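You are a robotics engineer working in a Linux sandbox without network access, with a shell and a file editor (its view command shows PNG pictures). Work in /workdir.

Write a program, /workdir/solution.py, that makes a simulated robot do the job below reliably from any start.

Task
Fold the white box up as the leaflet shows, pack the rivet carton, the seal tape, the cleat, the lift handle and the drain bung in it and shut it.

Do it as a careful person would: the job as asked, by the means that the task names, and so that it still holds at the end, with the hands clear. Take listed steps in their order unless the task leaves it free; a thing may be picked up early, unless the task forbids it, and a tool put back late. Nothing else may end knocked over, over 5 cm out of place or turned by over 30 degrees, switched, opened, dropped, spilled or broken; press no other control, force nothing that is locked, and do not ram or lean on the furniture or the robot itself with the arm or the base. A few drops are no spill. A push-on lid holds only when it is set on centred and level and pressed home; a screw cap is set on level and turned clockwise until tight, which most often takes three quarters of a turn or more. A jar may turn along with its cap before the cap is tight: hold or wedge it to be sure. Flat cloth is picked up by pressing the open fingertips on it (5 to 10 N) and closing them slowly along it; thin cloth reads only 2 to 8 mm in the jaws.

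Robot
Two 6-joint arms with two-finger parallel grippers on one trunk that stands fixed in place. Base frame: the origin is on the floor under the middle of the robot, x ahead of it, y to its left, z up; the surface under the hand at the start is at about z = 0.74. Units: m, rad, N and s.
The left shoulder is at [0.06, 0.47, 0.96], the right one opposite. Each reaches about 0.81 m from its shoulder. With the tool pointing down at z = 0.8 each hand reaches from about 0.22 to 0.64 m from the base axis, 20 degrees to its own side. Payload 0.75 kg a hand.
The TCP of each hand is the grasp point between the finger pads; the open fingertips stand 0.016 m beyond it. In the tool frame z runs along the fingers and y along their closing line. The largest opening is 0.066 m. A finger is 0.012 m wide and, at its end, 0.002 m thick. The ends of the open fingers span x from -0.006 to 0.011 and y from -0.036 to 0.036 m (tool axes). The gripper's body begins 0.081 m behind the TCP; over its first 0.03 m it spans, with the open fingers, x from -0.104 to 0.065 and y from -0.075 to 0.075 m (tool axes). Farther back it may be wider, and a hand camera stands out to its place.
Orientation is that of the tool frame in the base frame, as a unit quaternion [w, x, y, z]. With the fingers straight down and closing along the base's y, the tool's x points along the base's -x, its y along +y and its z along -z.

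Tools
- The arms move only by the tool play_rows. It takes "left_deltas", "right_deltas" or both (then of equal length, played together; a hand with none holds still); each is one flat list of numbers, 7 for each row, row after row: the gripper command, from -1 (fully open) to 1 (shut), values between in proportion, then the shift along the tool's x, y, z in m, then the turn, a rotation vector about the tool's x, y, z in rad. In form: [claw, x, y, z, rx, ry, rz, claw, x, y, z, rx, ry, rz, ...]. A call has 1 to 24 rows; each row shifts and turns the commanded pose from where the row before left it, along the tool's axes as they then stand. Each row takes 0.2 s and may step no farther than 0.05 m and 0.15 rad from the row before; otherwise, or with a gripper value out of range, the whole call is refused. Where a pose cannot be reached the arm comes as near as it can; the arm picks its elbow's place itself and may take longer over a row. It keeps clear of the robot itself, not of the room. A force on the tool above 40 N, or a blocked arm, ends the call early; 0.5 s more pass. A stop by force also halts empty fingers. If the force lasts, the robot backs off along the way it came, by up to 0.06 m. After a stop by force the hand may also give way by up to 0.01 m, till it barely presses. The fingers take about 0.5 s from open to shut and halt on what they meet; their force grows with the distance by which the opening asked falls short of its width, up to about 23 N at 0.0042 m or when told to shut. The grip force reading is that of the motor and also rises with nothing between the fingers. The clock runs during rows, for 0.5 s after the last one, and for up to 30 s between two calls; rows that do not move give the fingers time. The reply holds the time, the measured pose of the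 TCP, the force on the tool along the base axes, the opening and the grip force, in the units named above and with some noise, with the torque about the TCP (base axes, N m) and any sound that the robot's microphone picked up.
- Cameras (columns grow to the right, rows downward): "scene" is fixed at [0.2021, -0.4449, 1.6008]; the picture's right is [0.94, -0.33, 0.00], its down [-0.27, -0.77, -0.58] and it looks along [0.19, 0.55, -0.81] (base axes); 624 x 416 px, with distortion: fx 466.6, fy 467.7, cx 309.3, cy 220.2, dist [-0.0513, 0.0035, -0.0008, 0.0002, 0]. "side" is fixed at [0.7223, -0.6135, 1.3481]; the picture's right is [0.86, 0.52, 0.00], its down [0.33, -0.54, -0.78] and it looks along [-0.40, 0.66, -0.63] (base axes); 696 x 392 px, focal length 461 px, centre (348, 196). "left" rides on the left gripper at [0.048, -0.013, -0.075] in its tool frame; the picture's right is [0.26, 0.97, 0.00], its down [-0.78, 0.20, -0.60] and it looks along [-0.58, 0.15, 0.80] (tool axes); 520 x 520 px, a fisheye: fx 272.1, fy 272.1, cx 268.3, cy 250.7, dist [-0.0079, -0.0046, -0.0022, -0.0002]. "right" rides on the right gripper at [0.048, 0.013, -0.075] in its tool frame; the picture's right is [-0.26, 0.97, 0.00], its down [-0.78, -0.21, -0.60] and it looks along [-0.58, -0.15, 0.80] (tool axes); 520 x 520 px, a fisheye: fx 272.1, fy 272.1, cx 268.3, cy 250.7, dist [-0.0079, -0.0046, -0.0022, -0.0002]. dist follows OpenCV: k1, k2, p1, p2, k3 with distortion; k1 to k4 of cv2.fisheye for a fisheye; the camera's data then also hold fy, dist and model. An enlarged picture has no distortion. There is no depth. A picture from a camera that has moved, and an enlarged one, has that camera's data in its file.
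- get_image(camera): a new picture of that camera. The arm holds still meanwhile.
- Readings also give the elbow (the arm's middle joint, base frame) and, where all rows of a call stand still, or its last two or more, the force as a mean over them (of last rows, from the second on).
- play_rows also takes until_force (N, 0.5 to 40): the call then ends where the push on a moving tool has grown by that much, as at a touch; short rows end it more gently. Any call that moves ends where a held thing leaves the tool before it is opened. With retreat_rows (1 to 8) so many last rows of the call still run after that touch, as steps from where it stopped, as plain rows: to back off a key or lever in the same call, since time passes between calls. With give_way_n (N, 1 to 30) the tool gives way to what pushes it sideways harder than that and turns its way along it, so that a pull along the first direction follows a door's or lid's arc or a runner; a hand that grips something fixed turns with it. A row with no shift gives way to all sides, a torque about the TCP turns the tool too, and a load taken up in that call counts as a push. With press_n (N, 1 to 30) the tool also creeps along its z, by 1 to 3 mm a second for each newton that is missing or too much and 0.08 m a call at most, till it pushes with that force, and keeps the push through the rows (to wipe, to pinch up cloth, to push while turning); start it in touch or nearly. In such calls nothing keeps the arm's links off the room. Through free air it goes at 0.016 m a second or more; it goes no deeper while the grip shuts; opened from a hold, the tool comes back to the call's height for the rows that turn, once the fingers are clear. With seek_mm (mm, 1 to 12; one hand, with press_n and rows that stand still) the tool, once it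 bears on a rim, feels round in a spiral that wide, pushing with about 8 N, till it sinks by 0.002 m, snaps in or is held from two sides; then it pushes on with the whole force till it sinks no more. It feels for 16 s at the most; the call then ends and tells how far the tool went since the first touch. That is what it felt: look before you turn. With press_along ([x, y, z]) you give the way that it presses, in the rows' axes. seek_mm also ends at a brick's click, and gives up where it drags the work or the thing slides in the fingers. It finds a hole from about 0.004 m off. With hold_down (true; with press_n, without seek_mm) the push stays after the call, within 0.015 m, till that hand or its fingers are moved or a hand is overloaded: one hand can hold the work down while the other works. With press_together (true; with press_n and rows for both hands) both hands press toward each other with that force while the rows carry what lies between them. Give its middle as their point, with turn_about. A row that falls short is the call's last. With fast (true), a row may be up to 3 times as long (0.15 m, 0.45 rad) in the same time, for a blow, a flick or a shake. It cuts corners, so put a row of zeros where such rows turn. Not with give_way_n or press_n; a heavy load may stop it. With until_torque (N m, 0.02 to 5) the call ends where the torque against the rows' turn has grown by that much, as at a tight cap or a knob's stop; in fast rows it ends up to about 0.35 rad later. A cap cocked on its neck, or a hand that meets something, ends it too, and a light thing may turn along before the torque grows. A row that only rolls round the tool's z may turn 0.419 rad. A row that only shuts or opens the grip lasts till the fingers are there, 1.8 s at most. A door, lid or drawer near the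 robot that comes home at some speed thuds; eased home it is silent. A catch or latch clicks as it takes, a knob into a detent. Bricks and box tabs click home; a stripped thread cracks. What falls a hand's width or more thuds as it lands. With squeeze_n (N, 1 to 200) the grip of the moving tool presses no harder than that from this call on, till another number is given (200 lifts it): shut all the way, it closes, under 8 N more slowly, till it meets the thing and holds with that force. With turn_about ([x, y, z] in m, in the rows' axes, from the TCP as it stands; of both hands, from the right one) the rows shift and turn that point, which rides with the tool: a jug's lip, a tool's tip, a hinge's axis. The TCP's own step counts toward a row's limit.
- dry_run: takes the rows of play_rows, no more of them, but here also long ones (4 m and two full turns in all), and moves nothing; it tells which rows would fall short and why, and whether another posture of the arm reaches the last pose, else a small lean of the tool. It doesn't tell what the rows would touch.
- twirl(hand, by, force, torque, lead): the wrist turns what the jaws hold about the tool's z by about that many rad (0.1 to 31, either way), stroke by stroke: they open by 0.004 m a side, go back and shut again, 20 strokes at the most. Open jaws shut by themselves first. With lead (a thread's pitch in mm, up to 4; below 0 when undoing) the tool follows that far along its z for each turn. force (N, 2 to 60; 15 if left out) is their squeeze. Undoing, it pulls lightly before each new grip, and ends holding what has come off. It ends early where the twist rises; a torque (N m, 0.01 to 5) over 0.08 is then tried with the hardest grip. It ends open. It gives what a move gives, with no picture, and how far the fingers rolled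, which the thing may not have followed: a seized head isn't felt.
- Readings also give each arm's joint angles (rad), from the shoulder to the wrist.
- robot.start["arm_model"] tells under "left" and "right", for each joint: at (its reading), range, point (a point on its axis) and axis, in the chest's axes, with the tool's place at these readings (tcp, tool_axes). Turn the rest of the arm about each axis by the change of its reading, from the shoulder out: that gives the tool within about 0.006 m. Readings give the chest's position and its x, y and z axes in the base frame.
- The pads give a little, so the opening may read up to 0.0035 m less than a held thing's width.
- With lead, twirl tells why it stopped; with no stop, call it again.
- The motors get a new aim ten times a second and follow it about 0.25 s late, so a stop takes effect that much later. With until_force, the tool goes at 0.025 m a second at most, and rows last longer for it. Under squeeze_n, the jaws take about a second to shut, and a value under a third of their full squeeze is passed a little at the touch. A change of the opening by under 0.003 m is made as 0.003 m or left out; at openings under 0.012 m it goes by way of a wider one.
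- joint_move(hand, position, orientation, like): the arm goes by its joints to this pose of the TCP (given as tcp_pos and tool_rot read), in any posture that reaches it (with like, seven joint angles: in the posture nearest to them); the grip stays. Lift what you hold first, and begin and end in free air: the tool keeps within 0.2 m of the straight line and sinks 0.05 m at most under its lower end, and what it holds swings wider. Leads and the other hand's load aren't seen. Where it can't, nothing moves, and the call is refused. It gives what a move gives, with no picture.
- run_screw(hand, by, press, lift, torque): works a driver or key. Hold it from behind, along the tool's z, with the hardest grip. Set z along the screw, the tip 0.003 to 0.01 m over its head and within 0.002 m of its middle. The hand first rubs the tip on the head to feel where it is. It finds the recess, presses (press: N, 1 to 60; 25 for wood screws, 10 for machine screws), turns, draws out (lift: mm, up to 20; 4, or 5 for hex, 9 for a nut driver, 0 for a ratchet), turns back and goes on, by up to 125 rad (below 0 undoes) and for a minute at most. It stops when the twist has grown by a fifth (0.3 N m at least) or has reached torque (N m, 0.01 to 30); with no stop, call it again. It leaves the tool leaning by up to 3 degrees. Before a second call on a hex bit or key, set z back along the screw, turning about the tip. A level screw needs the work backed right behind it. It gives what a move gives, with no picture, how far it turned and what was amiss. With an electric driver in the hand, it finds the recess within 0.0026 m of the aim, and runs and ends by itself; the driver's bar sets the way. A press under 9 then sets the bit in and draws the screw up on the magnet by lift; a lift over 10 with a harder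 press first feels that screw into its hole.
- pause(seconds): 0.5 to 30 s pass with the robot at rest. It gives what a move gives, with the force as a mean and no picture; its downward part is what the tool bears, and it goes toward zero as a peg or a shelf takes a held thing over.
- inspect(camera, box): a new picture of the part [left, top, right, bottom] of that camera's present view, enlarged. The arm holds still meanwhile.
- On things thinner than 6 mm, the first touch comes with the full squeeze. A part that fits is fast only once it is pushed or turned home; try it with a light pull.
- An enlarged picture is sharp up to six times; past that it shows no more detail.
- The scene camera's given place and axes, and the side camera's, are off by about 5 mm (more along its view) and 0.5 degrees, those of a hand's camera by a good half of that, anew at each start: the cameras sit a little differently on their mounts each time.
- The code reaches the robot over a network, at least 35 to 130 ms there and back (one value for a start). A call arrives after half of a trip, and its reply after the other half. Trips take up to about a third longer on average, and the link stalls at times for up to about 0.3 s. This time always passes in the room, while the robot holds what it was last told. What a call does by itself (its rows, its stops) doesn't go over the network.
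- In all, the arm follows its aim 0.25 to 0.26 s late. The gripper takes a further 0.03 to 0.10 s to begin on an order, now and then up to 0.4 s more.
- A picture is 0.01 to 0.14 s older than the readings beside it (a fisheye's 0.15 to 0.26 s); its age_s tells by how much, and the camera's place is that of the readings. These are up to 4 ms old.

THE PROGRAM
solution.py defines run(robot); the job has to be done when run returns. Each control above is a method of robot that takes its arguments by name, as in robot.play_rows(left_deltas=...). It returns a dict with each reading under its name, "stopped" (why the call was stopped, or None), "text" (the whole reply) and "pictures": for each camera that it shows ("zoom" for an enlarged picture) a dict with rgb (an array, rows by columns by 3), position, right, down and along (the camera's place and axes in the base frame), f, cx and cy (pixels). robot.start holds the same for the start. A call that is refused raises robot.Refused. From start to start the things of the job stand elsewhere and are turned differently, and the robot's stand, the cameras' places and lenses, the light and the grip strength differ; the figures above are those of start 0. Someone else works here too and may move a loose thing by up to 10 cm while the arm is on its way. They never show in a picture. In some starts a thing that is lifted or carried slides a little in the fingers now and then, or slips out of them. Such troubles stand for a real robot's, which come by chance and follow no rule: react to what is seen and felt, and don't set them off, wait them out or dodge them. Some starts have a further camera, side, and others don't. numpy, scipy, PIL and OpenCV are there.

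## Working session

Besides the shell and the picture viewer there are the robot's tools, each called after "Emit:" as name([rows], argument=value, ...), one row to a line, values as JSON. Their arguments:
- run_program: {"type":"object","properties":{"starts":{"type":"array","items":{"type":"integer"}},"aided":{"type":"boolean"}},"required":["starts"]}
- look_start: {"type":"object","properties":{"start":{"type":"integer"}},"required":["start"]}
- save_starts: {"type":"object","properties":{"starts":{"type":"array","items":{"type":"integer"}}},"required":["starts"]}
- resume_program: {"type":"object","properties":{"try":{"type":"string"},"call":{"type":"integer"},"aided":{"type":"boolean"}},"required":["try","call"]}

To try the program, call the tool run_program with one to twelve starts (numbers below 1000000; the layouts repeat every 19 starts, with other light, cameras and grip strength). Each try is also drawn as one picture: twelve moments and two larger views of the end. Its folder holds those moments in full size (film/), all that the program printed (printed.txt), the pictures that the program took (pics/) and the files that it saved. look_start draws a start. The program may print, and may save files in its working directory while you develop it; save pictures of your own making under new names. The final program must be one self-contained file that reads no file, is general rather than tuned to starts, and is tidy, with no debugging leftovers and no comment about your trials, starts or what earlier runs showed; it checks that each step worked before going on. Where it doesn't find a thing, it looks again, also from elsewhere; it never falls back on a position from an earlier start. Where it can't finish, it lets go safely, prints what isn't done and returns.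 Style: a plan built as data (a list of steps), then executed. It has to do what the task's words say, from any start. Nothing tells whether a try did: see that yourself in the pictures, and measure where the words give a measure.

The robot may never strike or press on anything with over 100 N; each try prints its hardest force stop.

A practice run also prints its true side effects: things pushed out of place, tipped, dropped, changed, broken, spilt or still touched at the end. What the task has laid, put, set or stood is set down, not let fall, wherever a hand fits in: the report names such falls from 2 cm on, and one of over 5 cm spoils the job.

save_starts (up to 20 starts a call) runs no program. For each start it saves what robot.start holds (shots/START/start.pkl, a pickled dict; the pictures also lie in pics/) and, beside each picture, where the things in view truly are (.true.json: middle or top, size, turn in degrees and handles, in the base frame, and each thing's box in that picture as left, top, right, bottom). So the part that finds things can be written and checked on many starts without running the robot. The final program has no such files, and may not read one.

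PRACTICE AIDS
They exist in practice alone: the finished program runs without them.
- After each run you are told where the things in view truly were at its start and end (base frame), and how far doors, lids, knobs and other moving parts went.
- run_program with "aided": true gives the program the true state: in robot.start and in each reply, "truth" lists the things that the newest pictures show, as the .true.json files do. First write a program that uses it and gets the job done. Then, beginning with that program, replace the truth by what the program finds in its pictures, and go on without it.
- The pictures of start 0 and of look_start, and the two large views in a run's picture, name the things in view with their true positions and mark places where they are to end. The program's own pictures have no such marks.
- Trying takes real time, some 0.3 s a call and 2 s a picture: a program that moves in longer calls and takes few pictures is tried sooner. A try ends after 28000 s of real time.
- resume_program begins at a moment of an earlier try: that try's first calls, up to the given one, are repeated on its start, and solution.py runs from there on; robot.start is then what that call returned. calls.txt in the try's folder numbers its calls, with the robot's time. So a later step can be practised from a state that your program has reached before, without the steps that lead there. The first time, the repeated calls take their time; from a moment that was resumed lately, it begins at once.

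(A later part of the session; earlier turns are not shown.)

```bash
cd /workdir && cat > dev/x1.py <<'E'
def edge_lift(box, s, angle, force, lift=6, out=0):
    u, up = polar(49.5 + out, angle) + polar(1.5, angle - 90)
    along, rise = polar(lift, angle + 90) - polar(force, angle)
    return at(box, (s * (101.5 + u), -60, 1.5 + up), lean(9, 90 + 90 * s), -90, 60, (s * along, 0, rise), finger=90 - 90 * s)
def experiment(j):
    rig=j.rig; s=1; self=j
    self.lift('left')
    for H in (11,15,19,23):
        P=pin(self.box,-50*s,-66,38,85,22,60)
        print(why(left=[edge_lift(self.box,s,a,0) for a in (0,45)],right=P))
        self.go("left", edge_lift(self.box,s,0,0,0,7), 0.012)
        self.press(right=P)
        rig.settle('left',0.0015,tries=2)
        rig.move(speed=0.03,left=[edge_lift(self.box,s,0,0,-2,7),edge_lift(self.box,s,0,4,-3),edge_lift(self.box,s,0,H,-3)])
        show(f"H{H}"); peek(150,-60,0.04,['left'],w=3)
        rig.move(speed=0.04,left=[edge_lift(self.box,s,a,H) for a in (0,10,20)])
        show(20); peek(150,-60,0.04,['left'],w=3)
        if true_angle('right side')>5:
            rig.move(speed=0.04,left=[edge_lift(self.box,s,a,H) for a in (30,40,48)])
            show(48); peek(150,-60,0.04,['left'],w=3)
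        h=rig.here('left'); rig.move(left=[h,h.but(UP*.05)]); self.lift('right')
        self.watch('left',shift=0.03,loose={'far':(0,40)})
        if self.box['far']>10: break
E
python3 dev/mk.py x1 056_start9 98
```

```text
(no output)
```

Emit:
resume_program(try="056_start9", call=98, aided=true)

```text
start 9: the program ran to its end; ended at 159 s after 3 calls; force stops 0; side effects: none; picture: runs/057_start9/film.png
truly, at the start (base frame, m): white box middle [0.275, 0.279, 0.741], turned -27.0 degrees; rivet carton middle [0.364, -0.12, 0.75], turned 20.0 degrees; white box inside top [0.276, 0.28, 0.743], turned -27.0 degrees; seal tape middle [0.525, -0.033, 0.749], turned 166.0 degrees; cleat middle [0.623, 0.074, 0.749], turned -3.0 degrees; lift handle middle [0.476, 0.068, 0.75], turned 15.0 degrees; drain bung middle [0.353, 0.027, 0.75], turned 4.0 degrees; lamp rocker middle [0.32, -0.18, 0.759], turned -87.0 degrees; white box right front ear middle [0.342, 0.13, 0.741], turned to -0.0 degrees (shut 90.0, open 0.0); lamp rocker middle [0.32, -0.236, 0.759], turned -94.0 degrees; voltmeter middle [0.405, -0.195, 0.754], turned -86.0 degrees; white box inner wall middle [0.205, 0.139, 0.741], turned to -0.0 degrees (shut 90.0, open 0.0); white box wall top middle [0.217, 0.163, 0.741], turned to -0.0 degrees (shut 90.0, open 0.0); white box front wall middle [0.23, 0.188, 0.741], turned to -0.0 degrees (shut 90.0, open 0.0); cube relay middle [0.48, -0.205, 0.758], turned -85.0 degrees; lamp rocker middle [0.32, -0.292, 0.759], turned -88.0 degrees
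truly, at the end (base frame, m): white box middle [0.308, 0.269, 0.742], turned -6.0 degrees; rivet carton middle [0.364, -0.12, 0.75], turned 20.0 degrees; white box inside top [0.309, 0.271, 0.743], turned -6.0 degrees; seal tape middle [0.525, -0.033, 0.749], turned 166.0 degrees; cleat middle [0.623, 0.074, 0.749], turned -3.0 degrees; lift handle middle [0.476, 0.068, 0.75], turned 15.0 degrees; drain bung middle [0.353, 0.027, 0.75], turned 4.0 degrees; white box right front ear middle [0.424, 0.155, 0.742], turned to 0.0 degrees (shut 90.0, open 0.0); white box right side middle [0.434, 0.257, 0.742], turned to 0.0 degrees (shut 90.0, open 0.0); white box front wall middle [0.298, 0.168, 0.742], turned to -0.0 degrees (shut 90.0, open 0.0); white box wall top middle [0.296, 0.14, 0.742], turned to -0.0 degrees (shut 90.0, open 0.0); white box right back ear middle [0.444, 0.357, 0.742], turned to 0.0 degrees (shut 90.0, open 0.0); white box inner wall middle [0.293, 0.113, 0.741], turned to 0.0 degrees (shut 90.0, open 0.0); white box back wall middle [0.318, 0.37, 0.742], turned to -0.0 degrees (shut 90.0, open 0.0); white box right lid wing middle [0.443, 0.457, 0.742], turned to 0.1 degrees (shut 90.0, open 0.0); white box left front ear middle [0.173, 0.179, 0.742], turned to 0.0 degrees (shut 90.0, open 0.0)
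truly, parts that move: white box right front ear turns from 90 (shut) to 0 (open) degrees: -0 at the start, -0 to -0 on the way, 0 at the end; white box inner wall turns from 90 (shut) to 0 (open) degrees: -0 at the start, -0 to 0.1 on the way, 0 at the end; white box wall top turns from 90 (shut) to 0 (open) degrees: -0 at the start, -0.1 to 0.1 on the way, -0 at the end; white box front wall turns from 90 (shut) to 0 (open) degrees: -0 at the start, -0 to -0 on the way, -0 at the end; white box left back ear turns from 90 (shut) to 0 (open) degrees: 0 at the start, 0 to 0 on the way, 0 at the end; white box back wall turns from 90 (shut) to 0 (open) degrees: -0 at the start, -0 to -0 on the way, -0 at the end; white box left lid wing turns from 90 (shut) to 0 (open) degrees: 0 at the start, 0 to 0 on the way, 0 at the end; white box lid turns from 90 (shut) to 0 (open) degrees: 0 at the start, 0 to 0 on the way, 0 at the end
```

```bash
cd /workdir && bash dev/p.sh 057 0
```

```text
-38 right deck@0
?? call 102 (-26, 'right deck', 21) press>go
File "solution.py", line 2049, in move_checked
return _move(self, speed, rest, trims, squeeze, **paths)
File "solution.py", line 984, in move
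self.guard(todo)
File "solution.py", line 1088, in guard
raise Trouble(f"no room ({kind})")
<run_path>.Trouble: no room (right deck)

== 101 end
```

```bash
cd /workdir && python3 - <<'E'
exec(open('dev/ed.py').read())
ed('x1',"        P=pin(self.box,-50*s,-66,38,85,22,60)\n","""        both=lambda box: rig.roomiest({'left':[edge_lift(box,s,a,0) for a in (0,45)],'right':pin(box,u*s,-72,38,h,22,60)} for u in (-10,-40) for h in (80,))
        self.make_room(lambda box:[both(box)]); snap('placed')
        P=both(self.box)['right']
""")
E
python3 dev/mk.py x1 056_start9 98
```

```text
(no output)
```

Emit:
resume_program(try="056_start9", call=98, aided=true)

```text
start 9: the program ran to its end; ended at 337 s after 146 calls; force stops 0; side effects: none; picture: runs/058_start9/film.png
truly, at the start (base frame, m): white box middle [0.275, 0.279, 0.741], turned -27.0 degrees; rivet carton middle [0.364, -0.12, 0.75], turned 20.0 degrees; white box inside top [0.276, 0.28, 0.743], turned -27.0 degrees; seal tape middle [0.525, -0.033, 0.749], turned 166.0 degrees; cleat middle [0.623, 0.074, 0.749], turned -3.0 degrees; lift handle middle [0.476, 0.068, 0.75], turned 15.0 degrees; drain bung middle [0.353, 0.027, 0.75], turned 4.0 degrees; lamp rocker middle [0.32, -0.18, 0.759], turned -87.0 degrees; white box right front ear middle [0.342, 0.13, 0.741], turned to -0.0 degrees (shut 90.0, open 0.0); lamp rocker middle [0.32, -0.236, 0.759], turned -94.0 degrees; voltmeter middle [0.405, -0.195, 0.754], turned -86.0 degrees; white box inner wall middle [0.205, 0.139, 0.741], turned to -0.0 degrees (shut 90.0, open 0.0); white box wall top middle [0.217, 0.163, 0.741], turned to -0.0 degrees (shut 90.0, open 0.0); white box front wall middle [0.23,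 0.188, 0.741], turned to -0.0 degrees (shut 90.0, open 0.0); cube relay middle [0.48, -0.205, 0.758], turned -85.0 degrees; lamp rocker middle [0.32, -0.292, 0.759], turned -88.0 degrees
truly, at the end (base frame, m): white box middle [0.299, 0.251, 0.742], turned 12.0 degrees; rivet carton middle [0.364, -0.12, 0.75], turned 20.0 degrees; white box inside top [0.299, 0.253, 0.743], turned 12.0 degrees; cleat middle [0.623, 0.074, 0.749], turned -3.0 degrees; lift handle middle [0.476, 0.068, 0.75], turned 15.0 degrees; drain bung middle [0.353, 0.027, 0.75], turned 4.0 degrees; white box front wall middle [0.32, 0.152, 0.741], turned to 0.0 degrees (shut 90.0, open 0.0); white box wall top middle [0.326, 0.125, 0.741], turned to 0.0 degrees (shut 90.0, open 0.0); white box right front ear middle [0.442, 0.176, 0.749], turned to 0.0 degrees (shut 90.0, open 0.0); white box left front ear middle [0.197, 0.125, 0.742], turned to 0.0 degrees (shut 90.0, open 0.0); white box inner wall middle [0.331, 0.098, 0.742], turned to 0.0 degrees (shut 90.0, open 0.0); white box right side middle [0.422, 0.277, 0.749], turned to 17.9 degrees (shut 90.0, open 0.0); white box left side middle [0.176, 0.225, 0.742], turned to 0.0 degrees (shut 90.0, open 0.0); white box right back ear middle [0.401, 0.375, 0.749], turned to 0.0 degrees (shut 90.0, open 0.0); white box back wall middle [0.279, 0.35, 0.742], turned to -0.0 degrees (shut 90.0, open 0.0); white box left back ear middle [0.155, 0.324, 0.742], turned to 0.0 degrees (shut 90.0, open 0.0)
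truly, parts that move: white box right front ear turns from 90 (shut) to 0 (open) degrees: -0 at the start, -0 to -0 on the way, 0 at the end; white box inner wall turns from 90 (shut) to 0 (open) degrees: -0 at the start, -0 to 0.1 on the way, 0 at the end; white box wall top turns from 90 (shut) to 0 (open) degrees: -0 at the start, -0.1 to -0 on the way, 0 at the end; white box front wall turns from 90 (shut) to 0 (open) degrees: -0 at the start, -0 to -0 on the way, 0 at the end; white box right side turns from 90 (shut) to 0 (open) degrees: 0 at the start, 0 to 38.5 on the way, 17.9 at the end; white box right back ear turns from 90 (shut) to 0 (open) degrees: 0 at the start, 0 to 0 on the way, 0 at the end; white box left front ear turns from 90 (shut) to 0 (open) degrees: 0 at the start, 0 to 0 on the way, 0 at the end; white box back wall turns from 90 (shut) to 0 (open) degrees: -0 at the start, -0.1 to -0 on the way, -0 at the end
```

```bash
cd /workdir && bash dev/p.sh 058 0;  python3 dev/poses.py 0 170 058
```

```text
place -8 > 5 [310. 239. 9.] ['6 right joints@0']
seen 111 850/906 off[4 2]0
seen 123 911/964 off[5 1]1
seen 133 914/966 off[5 1]1
seen 146 914/960 off[6 1]1
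== 146 placed
2 right joints@0
155 H11 | l [118.1 -58.2 6.8] e[-3.3 1.8 2.1] F[13.9 -5.1 -3.1] g61.4 | r [-9.8 -76.9 6.8] e[0.2 -4.9 0.4] F[-5.3 -6.8 25.8] g59.8
pic 156 off[4 2]1
157 20 | l [98.7 -61.9 23.2] e[-20.2 -1.9 1.4] F[4.9 -3.9 -2.7] g60.0 | r [-10.2 -76.8 6.7] e[-0.2 -4.8 0.3] F[-6.1 -10.4 26.9] g59.7
pic 158 off[2 3]2
seen 163 953/1025 far~-0 off[6 1]1 far=0
== 163 placed
2 right joints@0
171 H15 | l [119.3 -62. 6.8] e[-2.1 -2. 2.1] F[15.7 -5.5 0.9] g61.7 | r [-11.5 -73.4 6.9] e[-1.5 -1.4 0.5] F[-6.9 -12. 27.6] g59.8
pic 172 off[5 3]1
173 20 | l [113.3 -57.3 19.2] e[-5.6 2.7 -2.6] F[15.7 -4. -4.5] g61.9 | r [-16. -70.9 6.8] e[-6. 1.1 0.4] F[-6.6 -9.7 27.9] g59.8
pic 174 off[-1 5]2 far=14
175 48 | l [78.6 -60.5 29. ] e[-27.5 -0.5 -13. ] F[5.7 -5.1 -2.5] g60.0 | r [-17.4 -69.9 6.7] e[-7.4 2.1 0.3] F[-4.8 -7.9 27.4] g59.8
pic 176 off[-3 6]2 far=2
?? call 177 (-1, 'the other arm', 0) 
seen 181 919/975 far~1 off[6 1]1 far=2
place 0 > 6 [305. 239. 11.] ['6 right joints@0']
seen 195 906/972 off[5 1]0
seen 208 886/960 off[5 1]0
seen 218 902/961 off[6 1]-0
seen 227 906/960 off[6 1]-0
== 227 placed
5 right joints@0
234 H19 | l [115.4 -56.4 7.7] e[-6. 3.6 3. ] F[17.8 -4.6 -0.4] g61.9 | r [-46.4 -73.1 6.9] e[-6.4 -1.1 0.5] F[-2.3 -4.2 25.8] g60.0
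pic 235 off[1 3]1
236 20 | l [110. -52.3 21.2] e[-8.9 7.7 -0.5] F[16.6 -3.8 -3.2] g61.7 | r [-49.9 -71.3 6.8] e[-9.9 0.7 0.4] F[-2.3 -2.9 25.5] g59.8
pic 237 off[-4 6]2 far=18
238 48 | l [101. -51.3 36.7] e[-5.1 8.7 -5.3] F[15. -3.7 0.3] g61.5 | r [-50.7 -71. 6.7] e[-10.7 1. 0.3] F[-1.9 -3.1 23. ] g59.8
pic 239 off[-6 6]3 far=38
?? call 241 (-2, 'right deck', 0) lift
seen 244 924/985 far~18 off[6 1]0 far=18
== 244 end
/058_start9 108:313,263,2 120:312,248,7 158:309,248,8
```

```bash
cd /workdir && cat dev/load.py; python3 - <<'E'
import sys; sys.path.insert(0,'dev')
import pickle,glob,numpy as np
np.set_printoptions(precision=0,suppress=True)
for r in ('055_start9','055_start5','055_start14','055_start11'):
    L=pickle.load(open(glob.glob(f'runs/{r}*')[0]+'/log.pkl','rb')); M=[e for e in L if e['kind']=='move']; k=0
    def boxat(n,after):
        for e in (L if after else L[::-1]):
            if e['kind']=='pic' and (e['n']>n if after else e['n']<n):
                for t in e['truth'] or []:
                    if t['name']=='white box': return np.array(t['centre'][:2]),np.radians(t['yaw'])
    for a,b,c in zip(M,M[1:],M[2:]):
        if len(b['hands'])==2 and abs(b['goal']['left']['push'][2]+6.5)<.1 and abs(b['goal']['left']['push'][0])<1e-6 and k<2:
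            k+=1; (p0,y0),(p1,y1)=boxat(b['n'],0),boxat(b['n'],1); R=lambda a:np.array([[np.cos(a),-np.sin(a)],[np.sin(a),np.cos(a)]])
            print(r[4:],b['n'],*[f"{h[0]} want{(c['goal'][h]['p']-b['goal'][h]['p'])[:2]*1e3} hand{(np.array(b['r'][h+'_tcp_pos'])-a['r'][h+'_tcp_pos'])[:2]*1e3} box{(R(y1-y0)@(b['goal'][h]['p'][:2]-p0)+p1-b['goal'][h]['p'][:2])*1e3} F{np.array(b['r'][h+'_ft_force'])}" for h in ('left','right')])
E
```

```text
exec(open('/workdir/dev/off.py').read())
import zlib,glob
def unplain(o):
    if isinstance(o, dict):
        d = {k: unplain(v) for k, v in o.items()}
        if '__cls' in d:
            x = object.__new__(globals()[d.pop('__cls')]); x.__dict__.update(d); return x
        return d
    if isinstance(o, (list, tuple)): return type(o)(unplain(v) for v in o)
    return o
def load(run,n=None):
    d=glob.glob(f'/workdir/runs/{run}*')[0]
    n=n or max(int(f.split('_')[-1][:-4]) for f in glob.glob(d+'/snap_*'))
    return unplain(pickle.loads(zlib.decompress(open(f'{d}/snap_{n}.pkl','rb').read()))[1]),{e['n']:e for e in pickle.load(open(d+'/log.pkl','rb'))}
start9 49 l want[-16.  31.] hand[-14.  29.] box[-4. 23.] F[ 6. -2.  4.] r want[97.  1.] hand[81. 10.] box[36.  7.] F[-9. -6.  9.]
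start9 59 l want[-11.   4.] hand[-11.   7.] box[-7.  9.] F[5. 0. 2.] r want[ 73. -10.] hand[60. -1.] box[35. -0.] F[-8. -7. 10.]
start5 47 l want[-81. 112.] hand[-84. 110.] box[-37.  89.] F[ 3. -4.  1.] r want[ 8. 66.] hand[11. 68.] box[ 8. 59.] F[-4. -8.  8.]
start5 58 l want[-65.  17.] hand[-61.  19.] box[-28.  14.] F[ 6. -1.  3.] r want[0. 1.] hand[0. 7.] box[-2.  6.] F[-3. -5.  7.]
start14 48 l want[-125.  -12.] hand[-123.   -5.] box[-78. -11.] F[ 3.  1. -2.] r want[-56. -27.] hand[-54. -28.] box[-47. -20.] F[4. 5. 4.]
start14 61 l want[-44.   2.] hand[-42.   4.] box[-27.   0.] F[ 5. -2.  2.] r want[-5. -5.] hand[-6. -6.] box[-6. -4.] F[4. 9. 5.]
start11 46 l want[98. 34.] hand[100.  38.] box[89. 33.] F[-8.  0. 10.] r want[-182.   72.] hand[-165.   66.] box[-20.  13.] F[ -0. -10.   8.]
start11 70 l want[ -6. -48.] hand[  1. -39.] box[  5. -30.] F[4. 3. 7.] r want[-159.   58.] hand[-152.   53.] box[-53.  -4.] F[ -1. -13.   9.]
```

```bash
cd /workdir && grep -h -A1 " wing |" runs/055*/out.txt | grep -v "^--" | sed -E 's/ +/ /g; s/\[ /[/g' | paste - - | cut -c1-150; D=runs/055_start1 Q=1 bash dev/o.sh 3 400 290 320 351
```

```text
289 far wing | l [58.4 188.4 104.2] e[2.4 -0.4 5.3] F[5.9 0.8 -0.4] g34.3	 pic 290 off[-9 0]3 fw=126
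319 far wing | l [60.5 189.5 103.6] e[4.5 -0.2 5.9] F[3.8 -0.4 0.1] g35.6	 pic 320 off[-6 0]1 fw=112
350 far wing | l [61.5 191.1 102.1] e[5.5 0.3 5.6] F[4.4 0.4 0. ] g34.8	 pic 351 off[-9 1]3 fw=124
396 far wing | l [56.7 188.5 103.7] e[0.8 0.3 4.2] F[1.5 -0.1 -1. ] g12.3	 pic 397 off[-3 -2]1 fw=166
444 near wing | l [-56. 190.2 95.4] e[-0. 0.9 -2.9] F[-1.5 -0. -1.3] g12.3	 pic 445 off[3 -5]-2 nw=165
344 far wing | l [56.9 186.7 105.8] e[1. -0. 5.4] F[3. -1.1 -3.5] g13.2	 pic 345 off[-8 -2]1 tilt 1 fw=166
322 far wing | l [59.3 188.5 102.8] e[3.3 -0.5 4.2] F[5.3 -0. -0.1] g34.0	 pic 323 off[-3 -2]3 fw=127
352 far wing | l [56.7 189.8 99.8] e[0.7 -0.4 2.5] F[2.6 -0.4 -2.8] g12.4	 pic 353 off[1 -3]0 tilt 1 fw=166
397 near wing | l [-54.1 193.2 92.8] e[1.8 1.1 -2.2] F[-0.8 0.4 -1.1] g13.0	 pic 398 off[4 -4]-2 nw=166
runs/055_start1
```

View /workdir/pics/a.png

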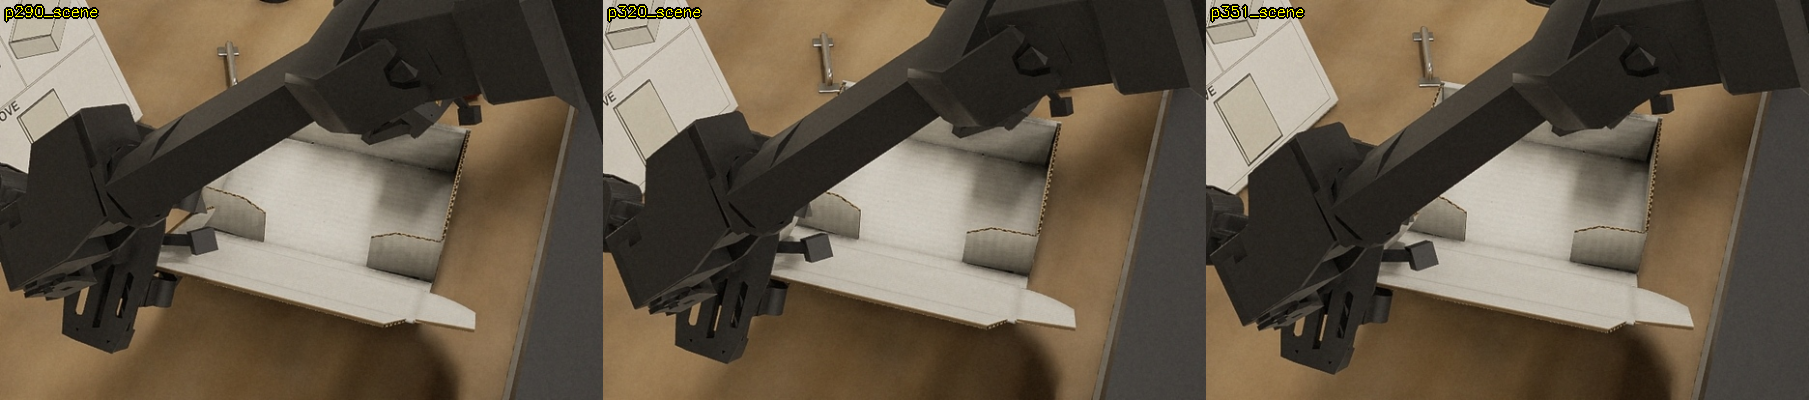

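```bash
cd /workdir && bash dev/p.sh 055_start1 280 | head -8; python3 - <<'E'
import pickle,glob,numpy as np
L=pickle.load(open('runs/055_start1/log.pkl','rb'))
print([(e['n'],e['r']['left_grip_width'],e['r']['left_gripper_force']) for e in L if e['kind']=='move' and 286<e['n']<292])
E
```

```text
seen 283 415/765 back~40 fw~74 off[-4 -1]0 fw=74
== 283 fold the far wing
seen 287 287/517 back~41 off[-4 -1]0
289 far wing | l [58.4 188.4 104.2] e[2.4 -0.4 5.3] F[5.9 0.8 -0.4] g34.3
pic 290 off[-9 0]3 fw=126
TROUBLE 292 crease the far wing - the wing was not pinched flat ['crease_wing']
pic 293 off[-9 0]2 fw=74
seen 305 592/1163 back~40 fw~74 off[-5 0]-1 back=40 fw=74
[(288, 0.0655, 0.1), (289, 0.0343, 32.5), (291, 0.0572, 0.1)]
```

```bash
cd /workdir && cat > dev/x1.py <<'E'
def wing_pinch(box, s, steps):
    name, path = SIDES[s] + " wing", []
    for a, skew in steps:
        along, across = polar(42, 180 - a - skew)
        gap = across + 3 + (along + 7 * np.sign(skew)) * np.tan(np.radians(skew))
        path.append(grip(box.copy({name: 180 - skew}), name, (96.5 + along) * s, 225, 8 * s - 90, 1, gap, gap / 2 - across - 1.5))
    return path
def experiment(j):
    rig=j.rig; s=1; self=j
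    for steps in ([(74,38),(100,24),(125,4),(138,-12),(150,-24),(165,0)],):
        self.go("left", backed(wing_pinch(self.box,s,steps)[0], 0.105, OPEN))
        self.watch("left", loose={"back": (20, 65)})
        P=wing_pinch(self.box,s,steps); print(why(left=P,right=rig.goal['right']))
        rig.move(speed=0.07, left=P[0].but(gap=OPEN))
        rig.settle("left", 0.002, tries=2)
        for g,st in zip(P,steps):
            rig.move(speed=0.05, left=g)
            show(f'{st} {g.gap*1000:.0f} {rig.reply["left_gripper_force"]}', "left"), peek(r=0,cams=['left'])
        rig.move(speed=0.07, left=wing_pinch(self.box, s, ((145,8), (125,17), (105,25), (90,32))))
        self.let_go("left", OPEN, 0.105); peek()
E
python3 dev/mk.py x1 055_start1/ 283
```

```text
Traceback (most recent call last):
  File "/workdir/dev/mk.py", line 3, in <module>
    if len(sys.argv)>2: st=base64.b64encode(open(glob.glob(f'runs/{sys.argv[2]}*/snap_{sys.argv[3]}.pkl')[0],'rb').read()).decode()
                                                 ~~~~~~~~~~~~~~~~~~~~~~~~~~~~~~~~~~~~~~~~~~~~~~~~~~~~~~~~^^^
IndexError: list index out of range
```

```bash
cd /workdir && cat > dev/mk.py <<'E'
import sys,base64,glob
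exp=sys.argv[1]; st=''
if len(sys.argv)>2: st=base64.b64encode(open(sorted(glob.glob(f'runs/{sys.argv[2]}*/snap_{sys.argv[3]}.pkl'))[0],'rb').read()).decode()
parts=open('dev/parts.txt').read().split()
src=''.join(open(f'dev/{n}.py').read() for n in parts+['devtools',exp])+f'\nSTATE = "{st}"\n'
compile(src,'s','exec'); open('solution.py','w').write(src)
E
sed -i 's#runs/\$1\*/out.txt#$(ls -d runs/$1* | head -1)/out.txt#' dev/p.sh; python3 dev/mk.py x1 055_start1 283
```

```text
(no output)
```

Emit:
resume_program(try="055_start1", call=283, aided=true)

```text
start 1: the program ran to its end; ended at 558 s after 20 calls; force stops 0; side effects: kit box front is still touched; kit box inner is still touched; picture: runs/059_start1/film.png
truly, at the start (base frame, m): white box middle [0.31, 0.175, 0.741], turned -1.0 degrees; rivet carton middle [0.394, -0.08, 0.75], turned -134.0 degrees; white box inside top [0.31, 0.177, 0.743], turned -1.0 degrees; seal tape middle [0.524, -0.23, 0.749], turned -107.0 degrees; cleat middle [0.368, -0.257, 0.749], turned 150.0 degrees; lift handle middle [0.513, -0.061, 0.75], turned 115.0 degrees; drain bung middle [0.295, -0.109, 0.75], turned 32.0 degrees; voltmeter middle [0.455, -0.345, 0.754], turned -86.0 degrees; lamp rocker middle [0.37, -0.33, 0.759], turned -87.0 degrees; cube relay middle [0.53, -0.355, 0.758], turned -85.0 degrees; lamp rocker middle [0.37, -0.386, 0.759], turned -94.0 degrees; power outlet barrel middle [0.455, -0.42, 0.76], turned -90.0 degrees; cube relay middle [0.53, -0.421, 0.758], turned -93.0 degrees; lamp rocker middle [0.37, -0.442, 0.759], turned -88.0 degrees; white box front wall middle [0.308, 0.074, 0.741], turned to -0.0 degrees (shut 90.0, open 0.0); white box wall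 top middle [0.307, 0.046, 0.741], turned to -0.0 degrees (shut 90.0, open 0.0)
truly, at the end (base frame, m): white box middle [0.371, 0.081, 0.741], turned -1.0 degrees; rivet carton middle [0.394, -0.08, 0.75], turned -134.0 degrees; white box inside top [0.371, 0.082, 0.743], turned -1.0 degrees; seal tape middle [0.524, -0.23, 0.749], turned -107.0 degrees; cleat middle [0.368, -0.257, 0.749], turned 150.0 degrees; lift handle middle [0.513, -0.061, 0.75], turned 115.0 degrees; drain bung middle [0.295, -0.109, 0.75], turned 32.0 degrees; white box inner wall middle [0.369, 0.01, 0.767], turned to 98.7 degrees (shut 90.0, open 0.0); white box front wall middle [0.369, 0.004, 0.766], turned to 89.6 degrees (shut 90.0, open 0.0); white box wall top middle [0.369, 0.007, 0.791], turned to 81.8 degrees (shut 90.0, open 0.0); white box left front ear middle [0.297, 0.009, 0.766], turned to 89.6 degrees (shut 90.0, open 0.0); white box right front ear middle [0.441, 0.006, 0.766], turned to 89.6 degrees (shut 90.0, open 0.0); white box lid flap middle [0.376, 0.326, 0.869], turned to 1.4 degrees (shut 90.0, open 0.0); white box left side middle [0.269, 0.083, 0.766], turned to 89.8 degrees (shut 90.0, open 0.0); white box right side middle [0.472, 0.078, 0.766], turned to 89.7 degrees (shut 90.0, open 0.0); white box right lid wing middle [0.474, 0.243, 0.831], turned to 81.2 degrees (shut 90.0, open 0.0)
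truly, parts that move: white box front wall turns from 90 (shut) to 0 (open) degrees: -0 at the start, -3.1 to 90.5 on the way, 89.6 at the end; white box wall top turns from 90 (shut) to 0 (open) degrees: -0 at the start, -0.1 to 97.5 on the way, 81.8 at the end; white box lid flap turns from 90 (shut) to 0 (open) degrees: 0 at the start, -11 to 1.5 on the way, 1.4 at the end; white box lid turns from 90 (shut) to 0 (open) degrees: 0 at the start, -7.2 to 12.5 on the way, -1.1 at the end; white box left lid wing turns from 90 (shut) to 0 (open) degrees: 0 at the start, 0 to 0.3 on the way, 0.3 at the end; white box back wall turns from 90 (shut) to 0 (open) degrees: -0 at the start, -1 to 4.1 on the way, -0 at the end; white box right back ear turns from 90 (shut) to 0 (open) degrees: 0 at the start, -25.2 to 151.2 on the way, 84.1 at the end; white box right side turns from 90 (shut) to 0 (open) degrees: 0 at the start, 0 to 147.1 on the way, 89.7 at the end
```

```bash
cd /workdir && bash dev/p.sh 059 0;  python3 dev/mont.py 3 400 $(ls runs/059*/p*_left.jpg | tail -6)
```

```text
seen 287 277/525 back~40 off[-3 0]0 far=90 ffe=90 front=90 fw=74 inner=99 near=90 nfe=90 top=82
16 right joints@0
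289 (74, 38) 60 0.0 | l [90.8 181.5 109.1] e[0.2 0.2 0.5] F[1.3 0.2 1.5] g59.5
pic 290 off[-3 0]0
!! call 291 LEFT l2
291 (100, 24) 51 0.5 | l [80.9 181.4 112.5] e[1.5 0.9 3. ] F[0.7 0. 0.7] g50.4
pic 292 off[-5 0]0 fw=91
293 (125, 4) 38 12.0 | l [72.1 182.4 110.2] e[0.9 0.4 2.5] F[5.3 -0.6 -1.8] g38.5
pic 294 off[-5 0]1 fw=116
295 (138, -12) 33 4.6 | l [67.8 185.1 106.8] e[-0.6 0.9 1.9] F[3.4 -0.7 -0.2] g33.8
pic 296 off[-4 0]0 fw=132
!! call 297 LEFT l2
297 (150, -24) 29 1.5 | l [63.8 185.3 103.5] e[-1.6 -1.5 2. ] F[0.5 0.5 0.5] g29.4
pic 298 off[-2 -1]-1 fw=142
!! call 299 LEFT l4
299 (165, 0) 14 3.6 | l [54.6 190.1 99.4] e[-1.3 1. 0.7] F[0.4 -1.1 0.8] g12.5
pic 300 off[1 -2]-1 tilt 1 fw=164
pic 303 off[2 -2]-1 fw=81
== 303 end
```

View /workdir/pics/a.png

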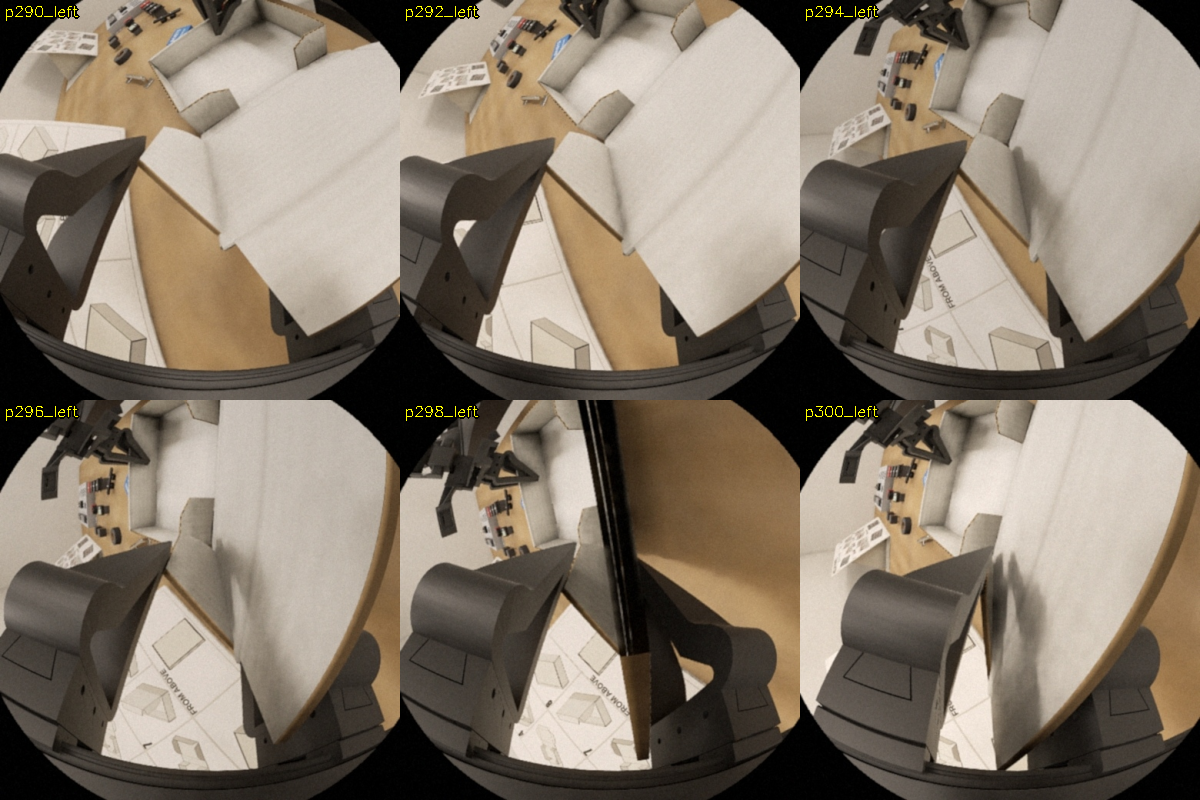

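```bash
cd /workdir && sed -n '1,/^class Ground/p' dev/body.py | cut -c1-170; sed -n '/^def rooms/,$p' dev/body.py | head -24; python3 - <<'E'
exec(open('/workdir/dev/load.py').read())
np.set_printoptions(precision=3,suppress=True)
j,L=load('055_start14')
for n in (349,352,354,375,398):
    e=L[n] if L[n]['kind']=='move' else L[n-1]; q=ik('left',e['aims']['left']); qm=ik('left',read_pose(e['r'],'left'))
    print(n,qm,e['aims']['left'][:3,3],[{k[5:]:round(v*1000) for k,v in rooms(j.rig.ground,{'left':(x,.05)}).items() if v<.03} for x in (q,qm)])
E
```

```text
# ---------------------------------------------------------------- room for the arms
DECK_FRONT, DECK_BOTTOM, DECK_TOP = 0.18, 0.77, 0.833


def along_edges(corners, pairs, step):
    return np.vstack([np.linspace(corners[i], corners[k], 2 + int(np.linalg.norm(corners[i] - corners[k]) / step))
                      for i, k in pairs])


def frustum(a, b):
    """Points on the edges between two level rectangles, each x, x, y, y, z in mm."""
    corners = np.array([(r[i], r[k], r[4]) for r in (a, b) for i, k in ((0, 2), (1, 2), (1, 3), (0, 3))]) / 1000
    pairs = [(k + n, (k + 1) % 4 + n) for k in range(4) for n in (0, 4)] + [(k, k + 4) for k in range(4)]
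    return np.unique(along_edges(corners, pairs, 0.022), axis=0)


FINGER = np.vstack([frustum((-3, 9, 0, 2.5, 16), (-24, 22, 2, 26, -45)),
                    frustum((-26, 26, 0, 27, -55), (-26, 26, 0, 27, -76))])
HOUSING = np.vstack([frustum((-22, 22, -75, 75, -81), (-22, 22, -75, 75, -101)),
                     frustum((-104, -45, -22, 22, -96), (-122, -45, -22, 22, -150)),
                     frustum((42, 66, -23, -3, -72), (42, 66, -23, -3, -93))])


def body(hand, q, gap):
    """Balls (x, y, z, radius) that outline an arm and its hand, the fingers first."""
    t, joints, _ = chain(hand, q)
    finger = FINGER + [0, gap / 2, 0]
    points = np.vstack([finger, finger * [1, -1, 1], HOUSING * [1, SIDE[hand], 1]]) @ t[:3, :3].T + t[:3, 3]
    links = along_edges([joints[0], joints[2], joints[3], t[:3, 3] - 0.125 * t[:3, 2]], [(0, 1), (1, 2), (2, 3)], 0.035)
    return np.vstack([np.c_[points, np.zeros(len(points))], np.c_[links, np.full(len(links), 0.036)]])


def apart(a, b):
    return (cdist(a[:, :3], b[:, :3]) - a[:, 3:] - b[:, 3]).min()


def off_deck(balls):
    d = np.column_stack([balls[:, 0] - DECK_FRONT, np.maximum(DECK_BOTTOM - balls[:, 2], balls[:, 2] - DECK_TOP)])
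    return (np.linalg.norm(np.maximum(d, 0), axis=1) + np.minimum(d.max(1), 0) - balls[:, 3]).min()


def joint_room(q):
    """How far (scaled to m) the joints are from their ends, from a stretched elbow and from a straight wrist."""
    return 0.06 * min((q - LIMITS[:, 0]).min() - 0.08, (LIMITS[:, 1] - q).min() - 0.08, q[2] - 0.55, q[4] - 0.2)


def box_balls(box, step=0.03):
    """Points along the panels' rims and over the floor."""
    ts = box.frames()[0]
    flat = [along_edges(np.c_[poly, np.zeros(len(poly))], [(k - 1, k) for k in range(len(poly))], step) for poly in OUTLINES]
    flat[0] = table_grid((0, 0), 0.1, 0.2 / round(0.2 / step), 0).reshape(-1, 3) * [1, 0.75, 0]
    points = np.vstack([p @ t[:3, :3].T + t[:3, 3] for p, t in zip(flat, ts)])
    return np.c_[points, np.zeros(len(points))]


class Ground:
def rooms(ground, arms):
    """The spare room (m) of each kind for arms given as joints and opening."""
    balls = {h: body(h, *arms[h]) for h in arms}
    out = {"the other arm": apart(*balls.values()) - 0.016} if len(arms) > 1 else {}
    for h, b in balls.items():
        out.update({h + " joints": joint_room(arms[h][0]), h + " deck": off_deck(b) - 0.012,
                    h + " table": b[2 * len(FINGER):, 2].min() - TABLE + 0.0, h + " things": ground.room(b) - 0.003})
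    return out


def tray_room(box, tool, gap, balls):
    """The spare room between an arm (its tool's pose and its balls) and the tray into which it reaches."""
    t, rest = inv(box.t) @ tool, balls[2 * len(FINGER):]
    tips, roots = (np.array([(x, s * (gap * 500 + y), z) for x in xs for s in (-1, 1)]) / 1000 @ t[:3, :3].T + t[:3, 3]
                   for xs, y, z in (((-3, 9), 2.5, 16), ((-24, 22), 26, -45)))
    p = np.vstack([tips, tips + (roots - tips) * (0.052 - tips[:, 2:]) / (roots - tips)[:, 2:]])
    return min(0.1 - np.abs(p[:, 0]).max(), 0.07 - np.abs(p[:, 1] - 0.002).max(),
               off_block(rest, box.t, [0, 0, 0], [0.107, 0.082, 0.056]),
               off_block(rest, box.frames()[0][INDEX["lid"]], [0, 0.195, 0], [0.1, 0.1, 0.045]))


def off_block(balls, t, middle, half):
    beyond = np.abs((balls[:, :3] - t[:3, 3]) @ t[:3, :3] - middle) - half
    return (np.linalg.norm(np.maximum(beyond, 0), axis=1) + np.minimum(beyond.max(1), 0) - balls[:, 3]).min()
349 [-0.328 -0.435  2.901  1.103  1.134 -0.849] [0.207 0.349 0.906] [{'joints': 7}, {'joints': 7}]
352 [-0.244 -0.394  2.923  1.189  1.038 -0.892] [0.211 0.313 0.866] [{'joints': 3, 'deck': 1}, {'joints': 6, 'deck': 26}]
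354 [-0.237 -0.394  2.922  1.209  1.044 -0.892] [0.208 0.389 0.946] [{'joints': 13}, {'joints': 6, 'deck': 29}]
375 [-0.268 -0.561  2.891  1.026  1.152 -0.624] [0.207 0.348 0.912] [{'joints': 8}, {'joints': 8}]
398 [-0.367 -0.541  2.89   1.022  1.197 -0.695] [0.207 0.356 0.91 ] [{'joints': 7}, {'joints': 8}]
```

```bash
cd /workdir && grep -n "LIMITS" dev/{base,vision,rig,moves,job,packing,things}.py | cut -c1-120; bash dev/p.sh 055_start11 555 | sed -n '1,8p'; echo ...;  bash dev/p.sh 055_start11 606 | cut -c1-150| head -20; echo; bash dev/p.sh 055_start7 452 | head -6; echo ...; bash dev/p.sh 055_start7 527 | cut -c1-150 | head -14
```

```text
dev/base.py:71:LIMITS = np.array([[-3.05, 3.05], [-1.81, 1.22], [0.035, 3.10], [-3.05, 3.05], [-1.83, 2.199], [-3.05, 3.
thing 559 lift handle 0.63 off[-1 -1]0 tilt 0
563 take | r [-138.5 -64.2 27.3] e[-4.8 11.8 19.5] F[-3.2 -9.9 16.8] g23.4
TROUBLE 563 pack the lift handle - the fingers met something ['pack', 'shift']
pic 564 off[2 4]-1 inner=97
seen 575 531/1131 off[-1 -1]0 fw=91
plan right (0, -32, 0) True
thing 578 lift handle 0.54 off[-1 -1]-1 tilt 0
582 take | r [-139.5 -87.5 10.1] e[1.3 1. 2.3] F[-0.9 -5.5 2.3] g24.1
...
seen 609 474/891 back~39 off[-1 -3]0
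614 62 | l [4.1 28.5 81.2] e[4.1 4.1 0.8] F[-5.5 3. 3. ] g50.4 | r [-0.4 -67.9 51.6] e[-0.4 1.1 -1.4] F[-1.1 -4.9 16.9] g0.0
616 tuck | l [4.4 22.1 79.5] e[4.4 0.3 4.1] F[-1.7 1.6 4.6] g50.8 | r [3.4 -60.5 77.9] e[3.4 -4.2 -0.1] F[-0.7 -6.6 2.9] g0.0
pic 617 off[-1 -8]0 back=90 fbe=90 flap=112 inner=87 lid=61 top=92
618 in | l [4.8 17.8 72.7] e[4.8 0. 9.1] F[-6.1 4.9 11.3] g51.1 | r [3.6 -67.1 58.3] e[3.6 -3.6 -3.7] F[1.2 0.1 -3. ] g0.0
pic 619 off[-1 -8]0 flap=108 lid=69
TROUBLE 620 shut the lid - the flap did not go in ['shut_lid']
pic 621 off[-1 -8]0 flap=64 lid=75 nbe=90
seen 634 523/1005 back~50 lid~37 flap~66 off[-1 -1]-0 flap=64 lid=39 nbe=87 top=92(83)
seen 642 411/682 back~51 off[-1 -3]-0 back=49 inner=87(97) top=92(83)
647 62 | l [1.9 23.3 83.3] e[1.9 -1.1 2.9] F[-5.7 2. 2.8] g49.3 | r [-0.5 -69.1 51.1] e[-0.5 -0.1 -1.9] F[-1.4 -1.8 16.6] g0.0
649 tuck | l [2. 21.2 78.8] e[2. -0.6 3.4] F[-4.8 2.7 4.2] g49.3 | r [3.9 -60.3 76.6] e[3.9 -4. -1.4] F[-0.7 -6.2 2.7] g0.0
pic 650 off[-1 -10]-0 back=84 flap=110 lid=69
651 in | l [2.5 15.9 68.5] e[2.5 -1.9 4.9] F[-3.6 2.7 5.3] g49.3 | r [4. -66.6 59.8] e[4. -3. -2.2] F[0.6 0.4 -0.3] g0.0
pic 652 off[-1 -9]-0 lid=79
654 down | l [0.1 15.4 52.2] e[0.1 -1.1 -2.8] F[-3.1 0.8 19.1] g49.7 | r [-0.4 -151.8 75.7] e[-0.4 -1.8 -4.3] F[2. 4.3 -2.9] g60.5
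pic 655 off[-2 -8]-0 back=88 flap=84 lid=95
== 661 shut the lid
== 664 take the hands away
== 664 end

pic 452 off[2 -6]-0
453 drop | r [-21.8 -21.9 5.6] e[1.2 -1. -1.1] F[-2.5 -7.6 4.8] g45.2
== 454 pack the seal tape
plan right (180, -24, 36) False
thing 456 cleat 0.92 off[-2 -3]0 tilt 0
460 take | r [272.3 -55. 24.1] e[0.2 6.7 9.9] F[-4.9 -6.9 7.1] g27.8
...
== 527 pack the drain bung
seen 533 160/490 back~43 off[6 -5]-0
TROUBLE 533 shut the lid - the box is not seen where it should be ['shut_lid', 'watch']
pic 534 off[0 -3]-0
seen 546 615/1140 back~38 lid~0 flap~65 off[1 -3]-0 flap=66 lid=-0
seen 554 282/541 back~38 off[2 -3]0
559 62 | l [3.7 30.4 79.5] e[3.7 6. -0.9] F[-4.2 4.5 3.4] g49.6 | r [-0.1 -69.6 51.9] e[-0.1 -0.6 -1.1] F[-2.2 -8. 19.4] g0.0
561 tuck | l [8.9 34. 74.7] e[8.9 12.2 -0.6] F[-3.9 10.2 5.2] g49.6 | r [7.7 -69.9 67.1] e[7.7 -13.7 -10.9] F[-1.9 -16.2 3.4] g0.0
pic 562 off[9 -8]-1 tilt 5 back=91 flap=73 lid=66 nbe=90
563 in | l [11. 30.2 72. ] e[11. 12.4 8.4] F[-6.5 14.7 18.3] g50.4 | r [10.1 -72.9 53.2] e[10.1 -9.3 -8.8] F[1.2 -3.1 -2.6] g0.0
pic 564 off[11 -5]0 fbe=90 flap=77
TROUBLE 565 shut the lid - the flap did not go in ['shut_lid']
pic 566 off[3 -40]1 back=84 flap=52
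seen 578 323/647 back~48 lid~35 flap~53 off[1 -2]-0 flap=52 lid=35
```

```bash
cd /workdir && python3 dev/mont.py 4 400 runs/055_start11/p{559,564,617,619}_* runs/055_start7/p{456,461,562,566}_*
```

```text
(no output)
```

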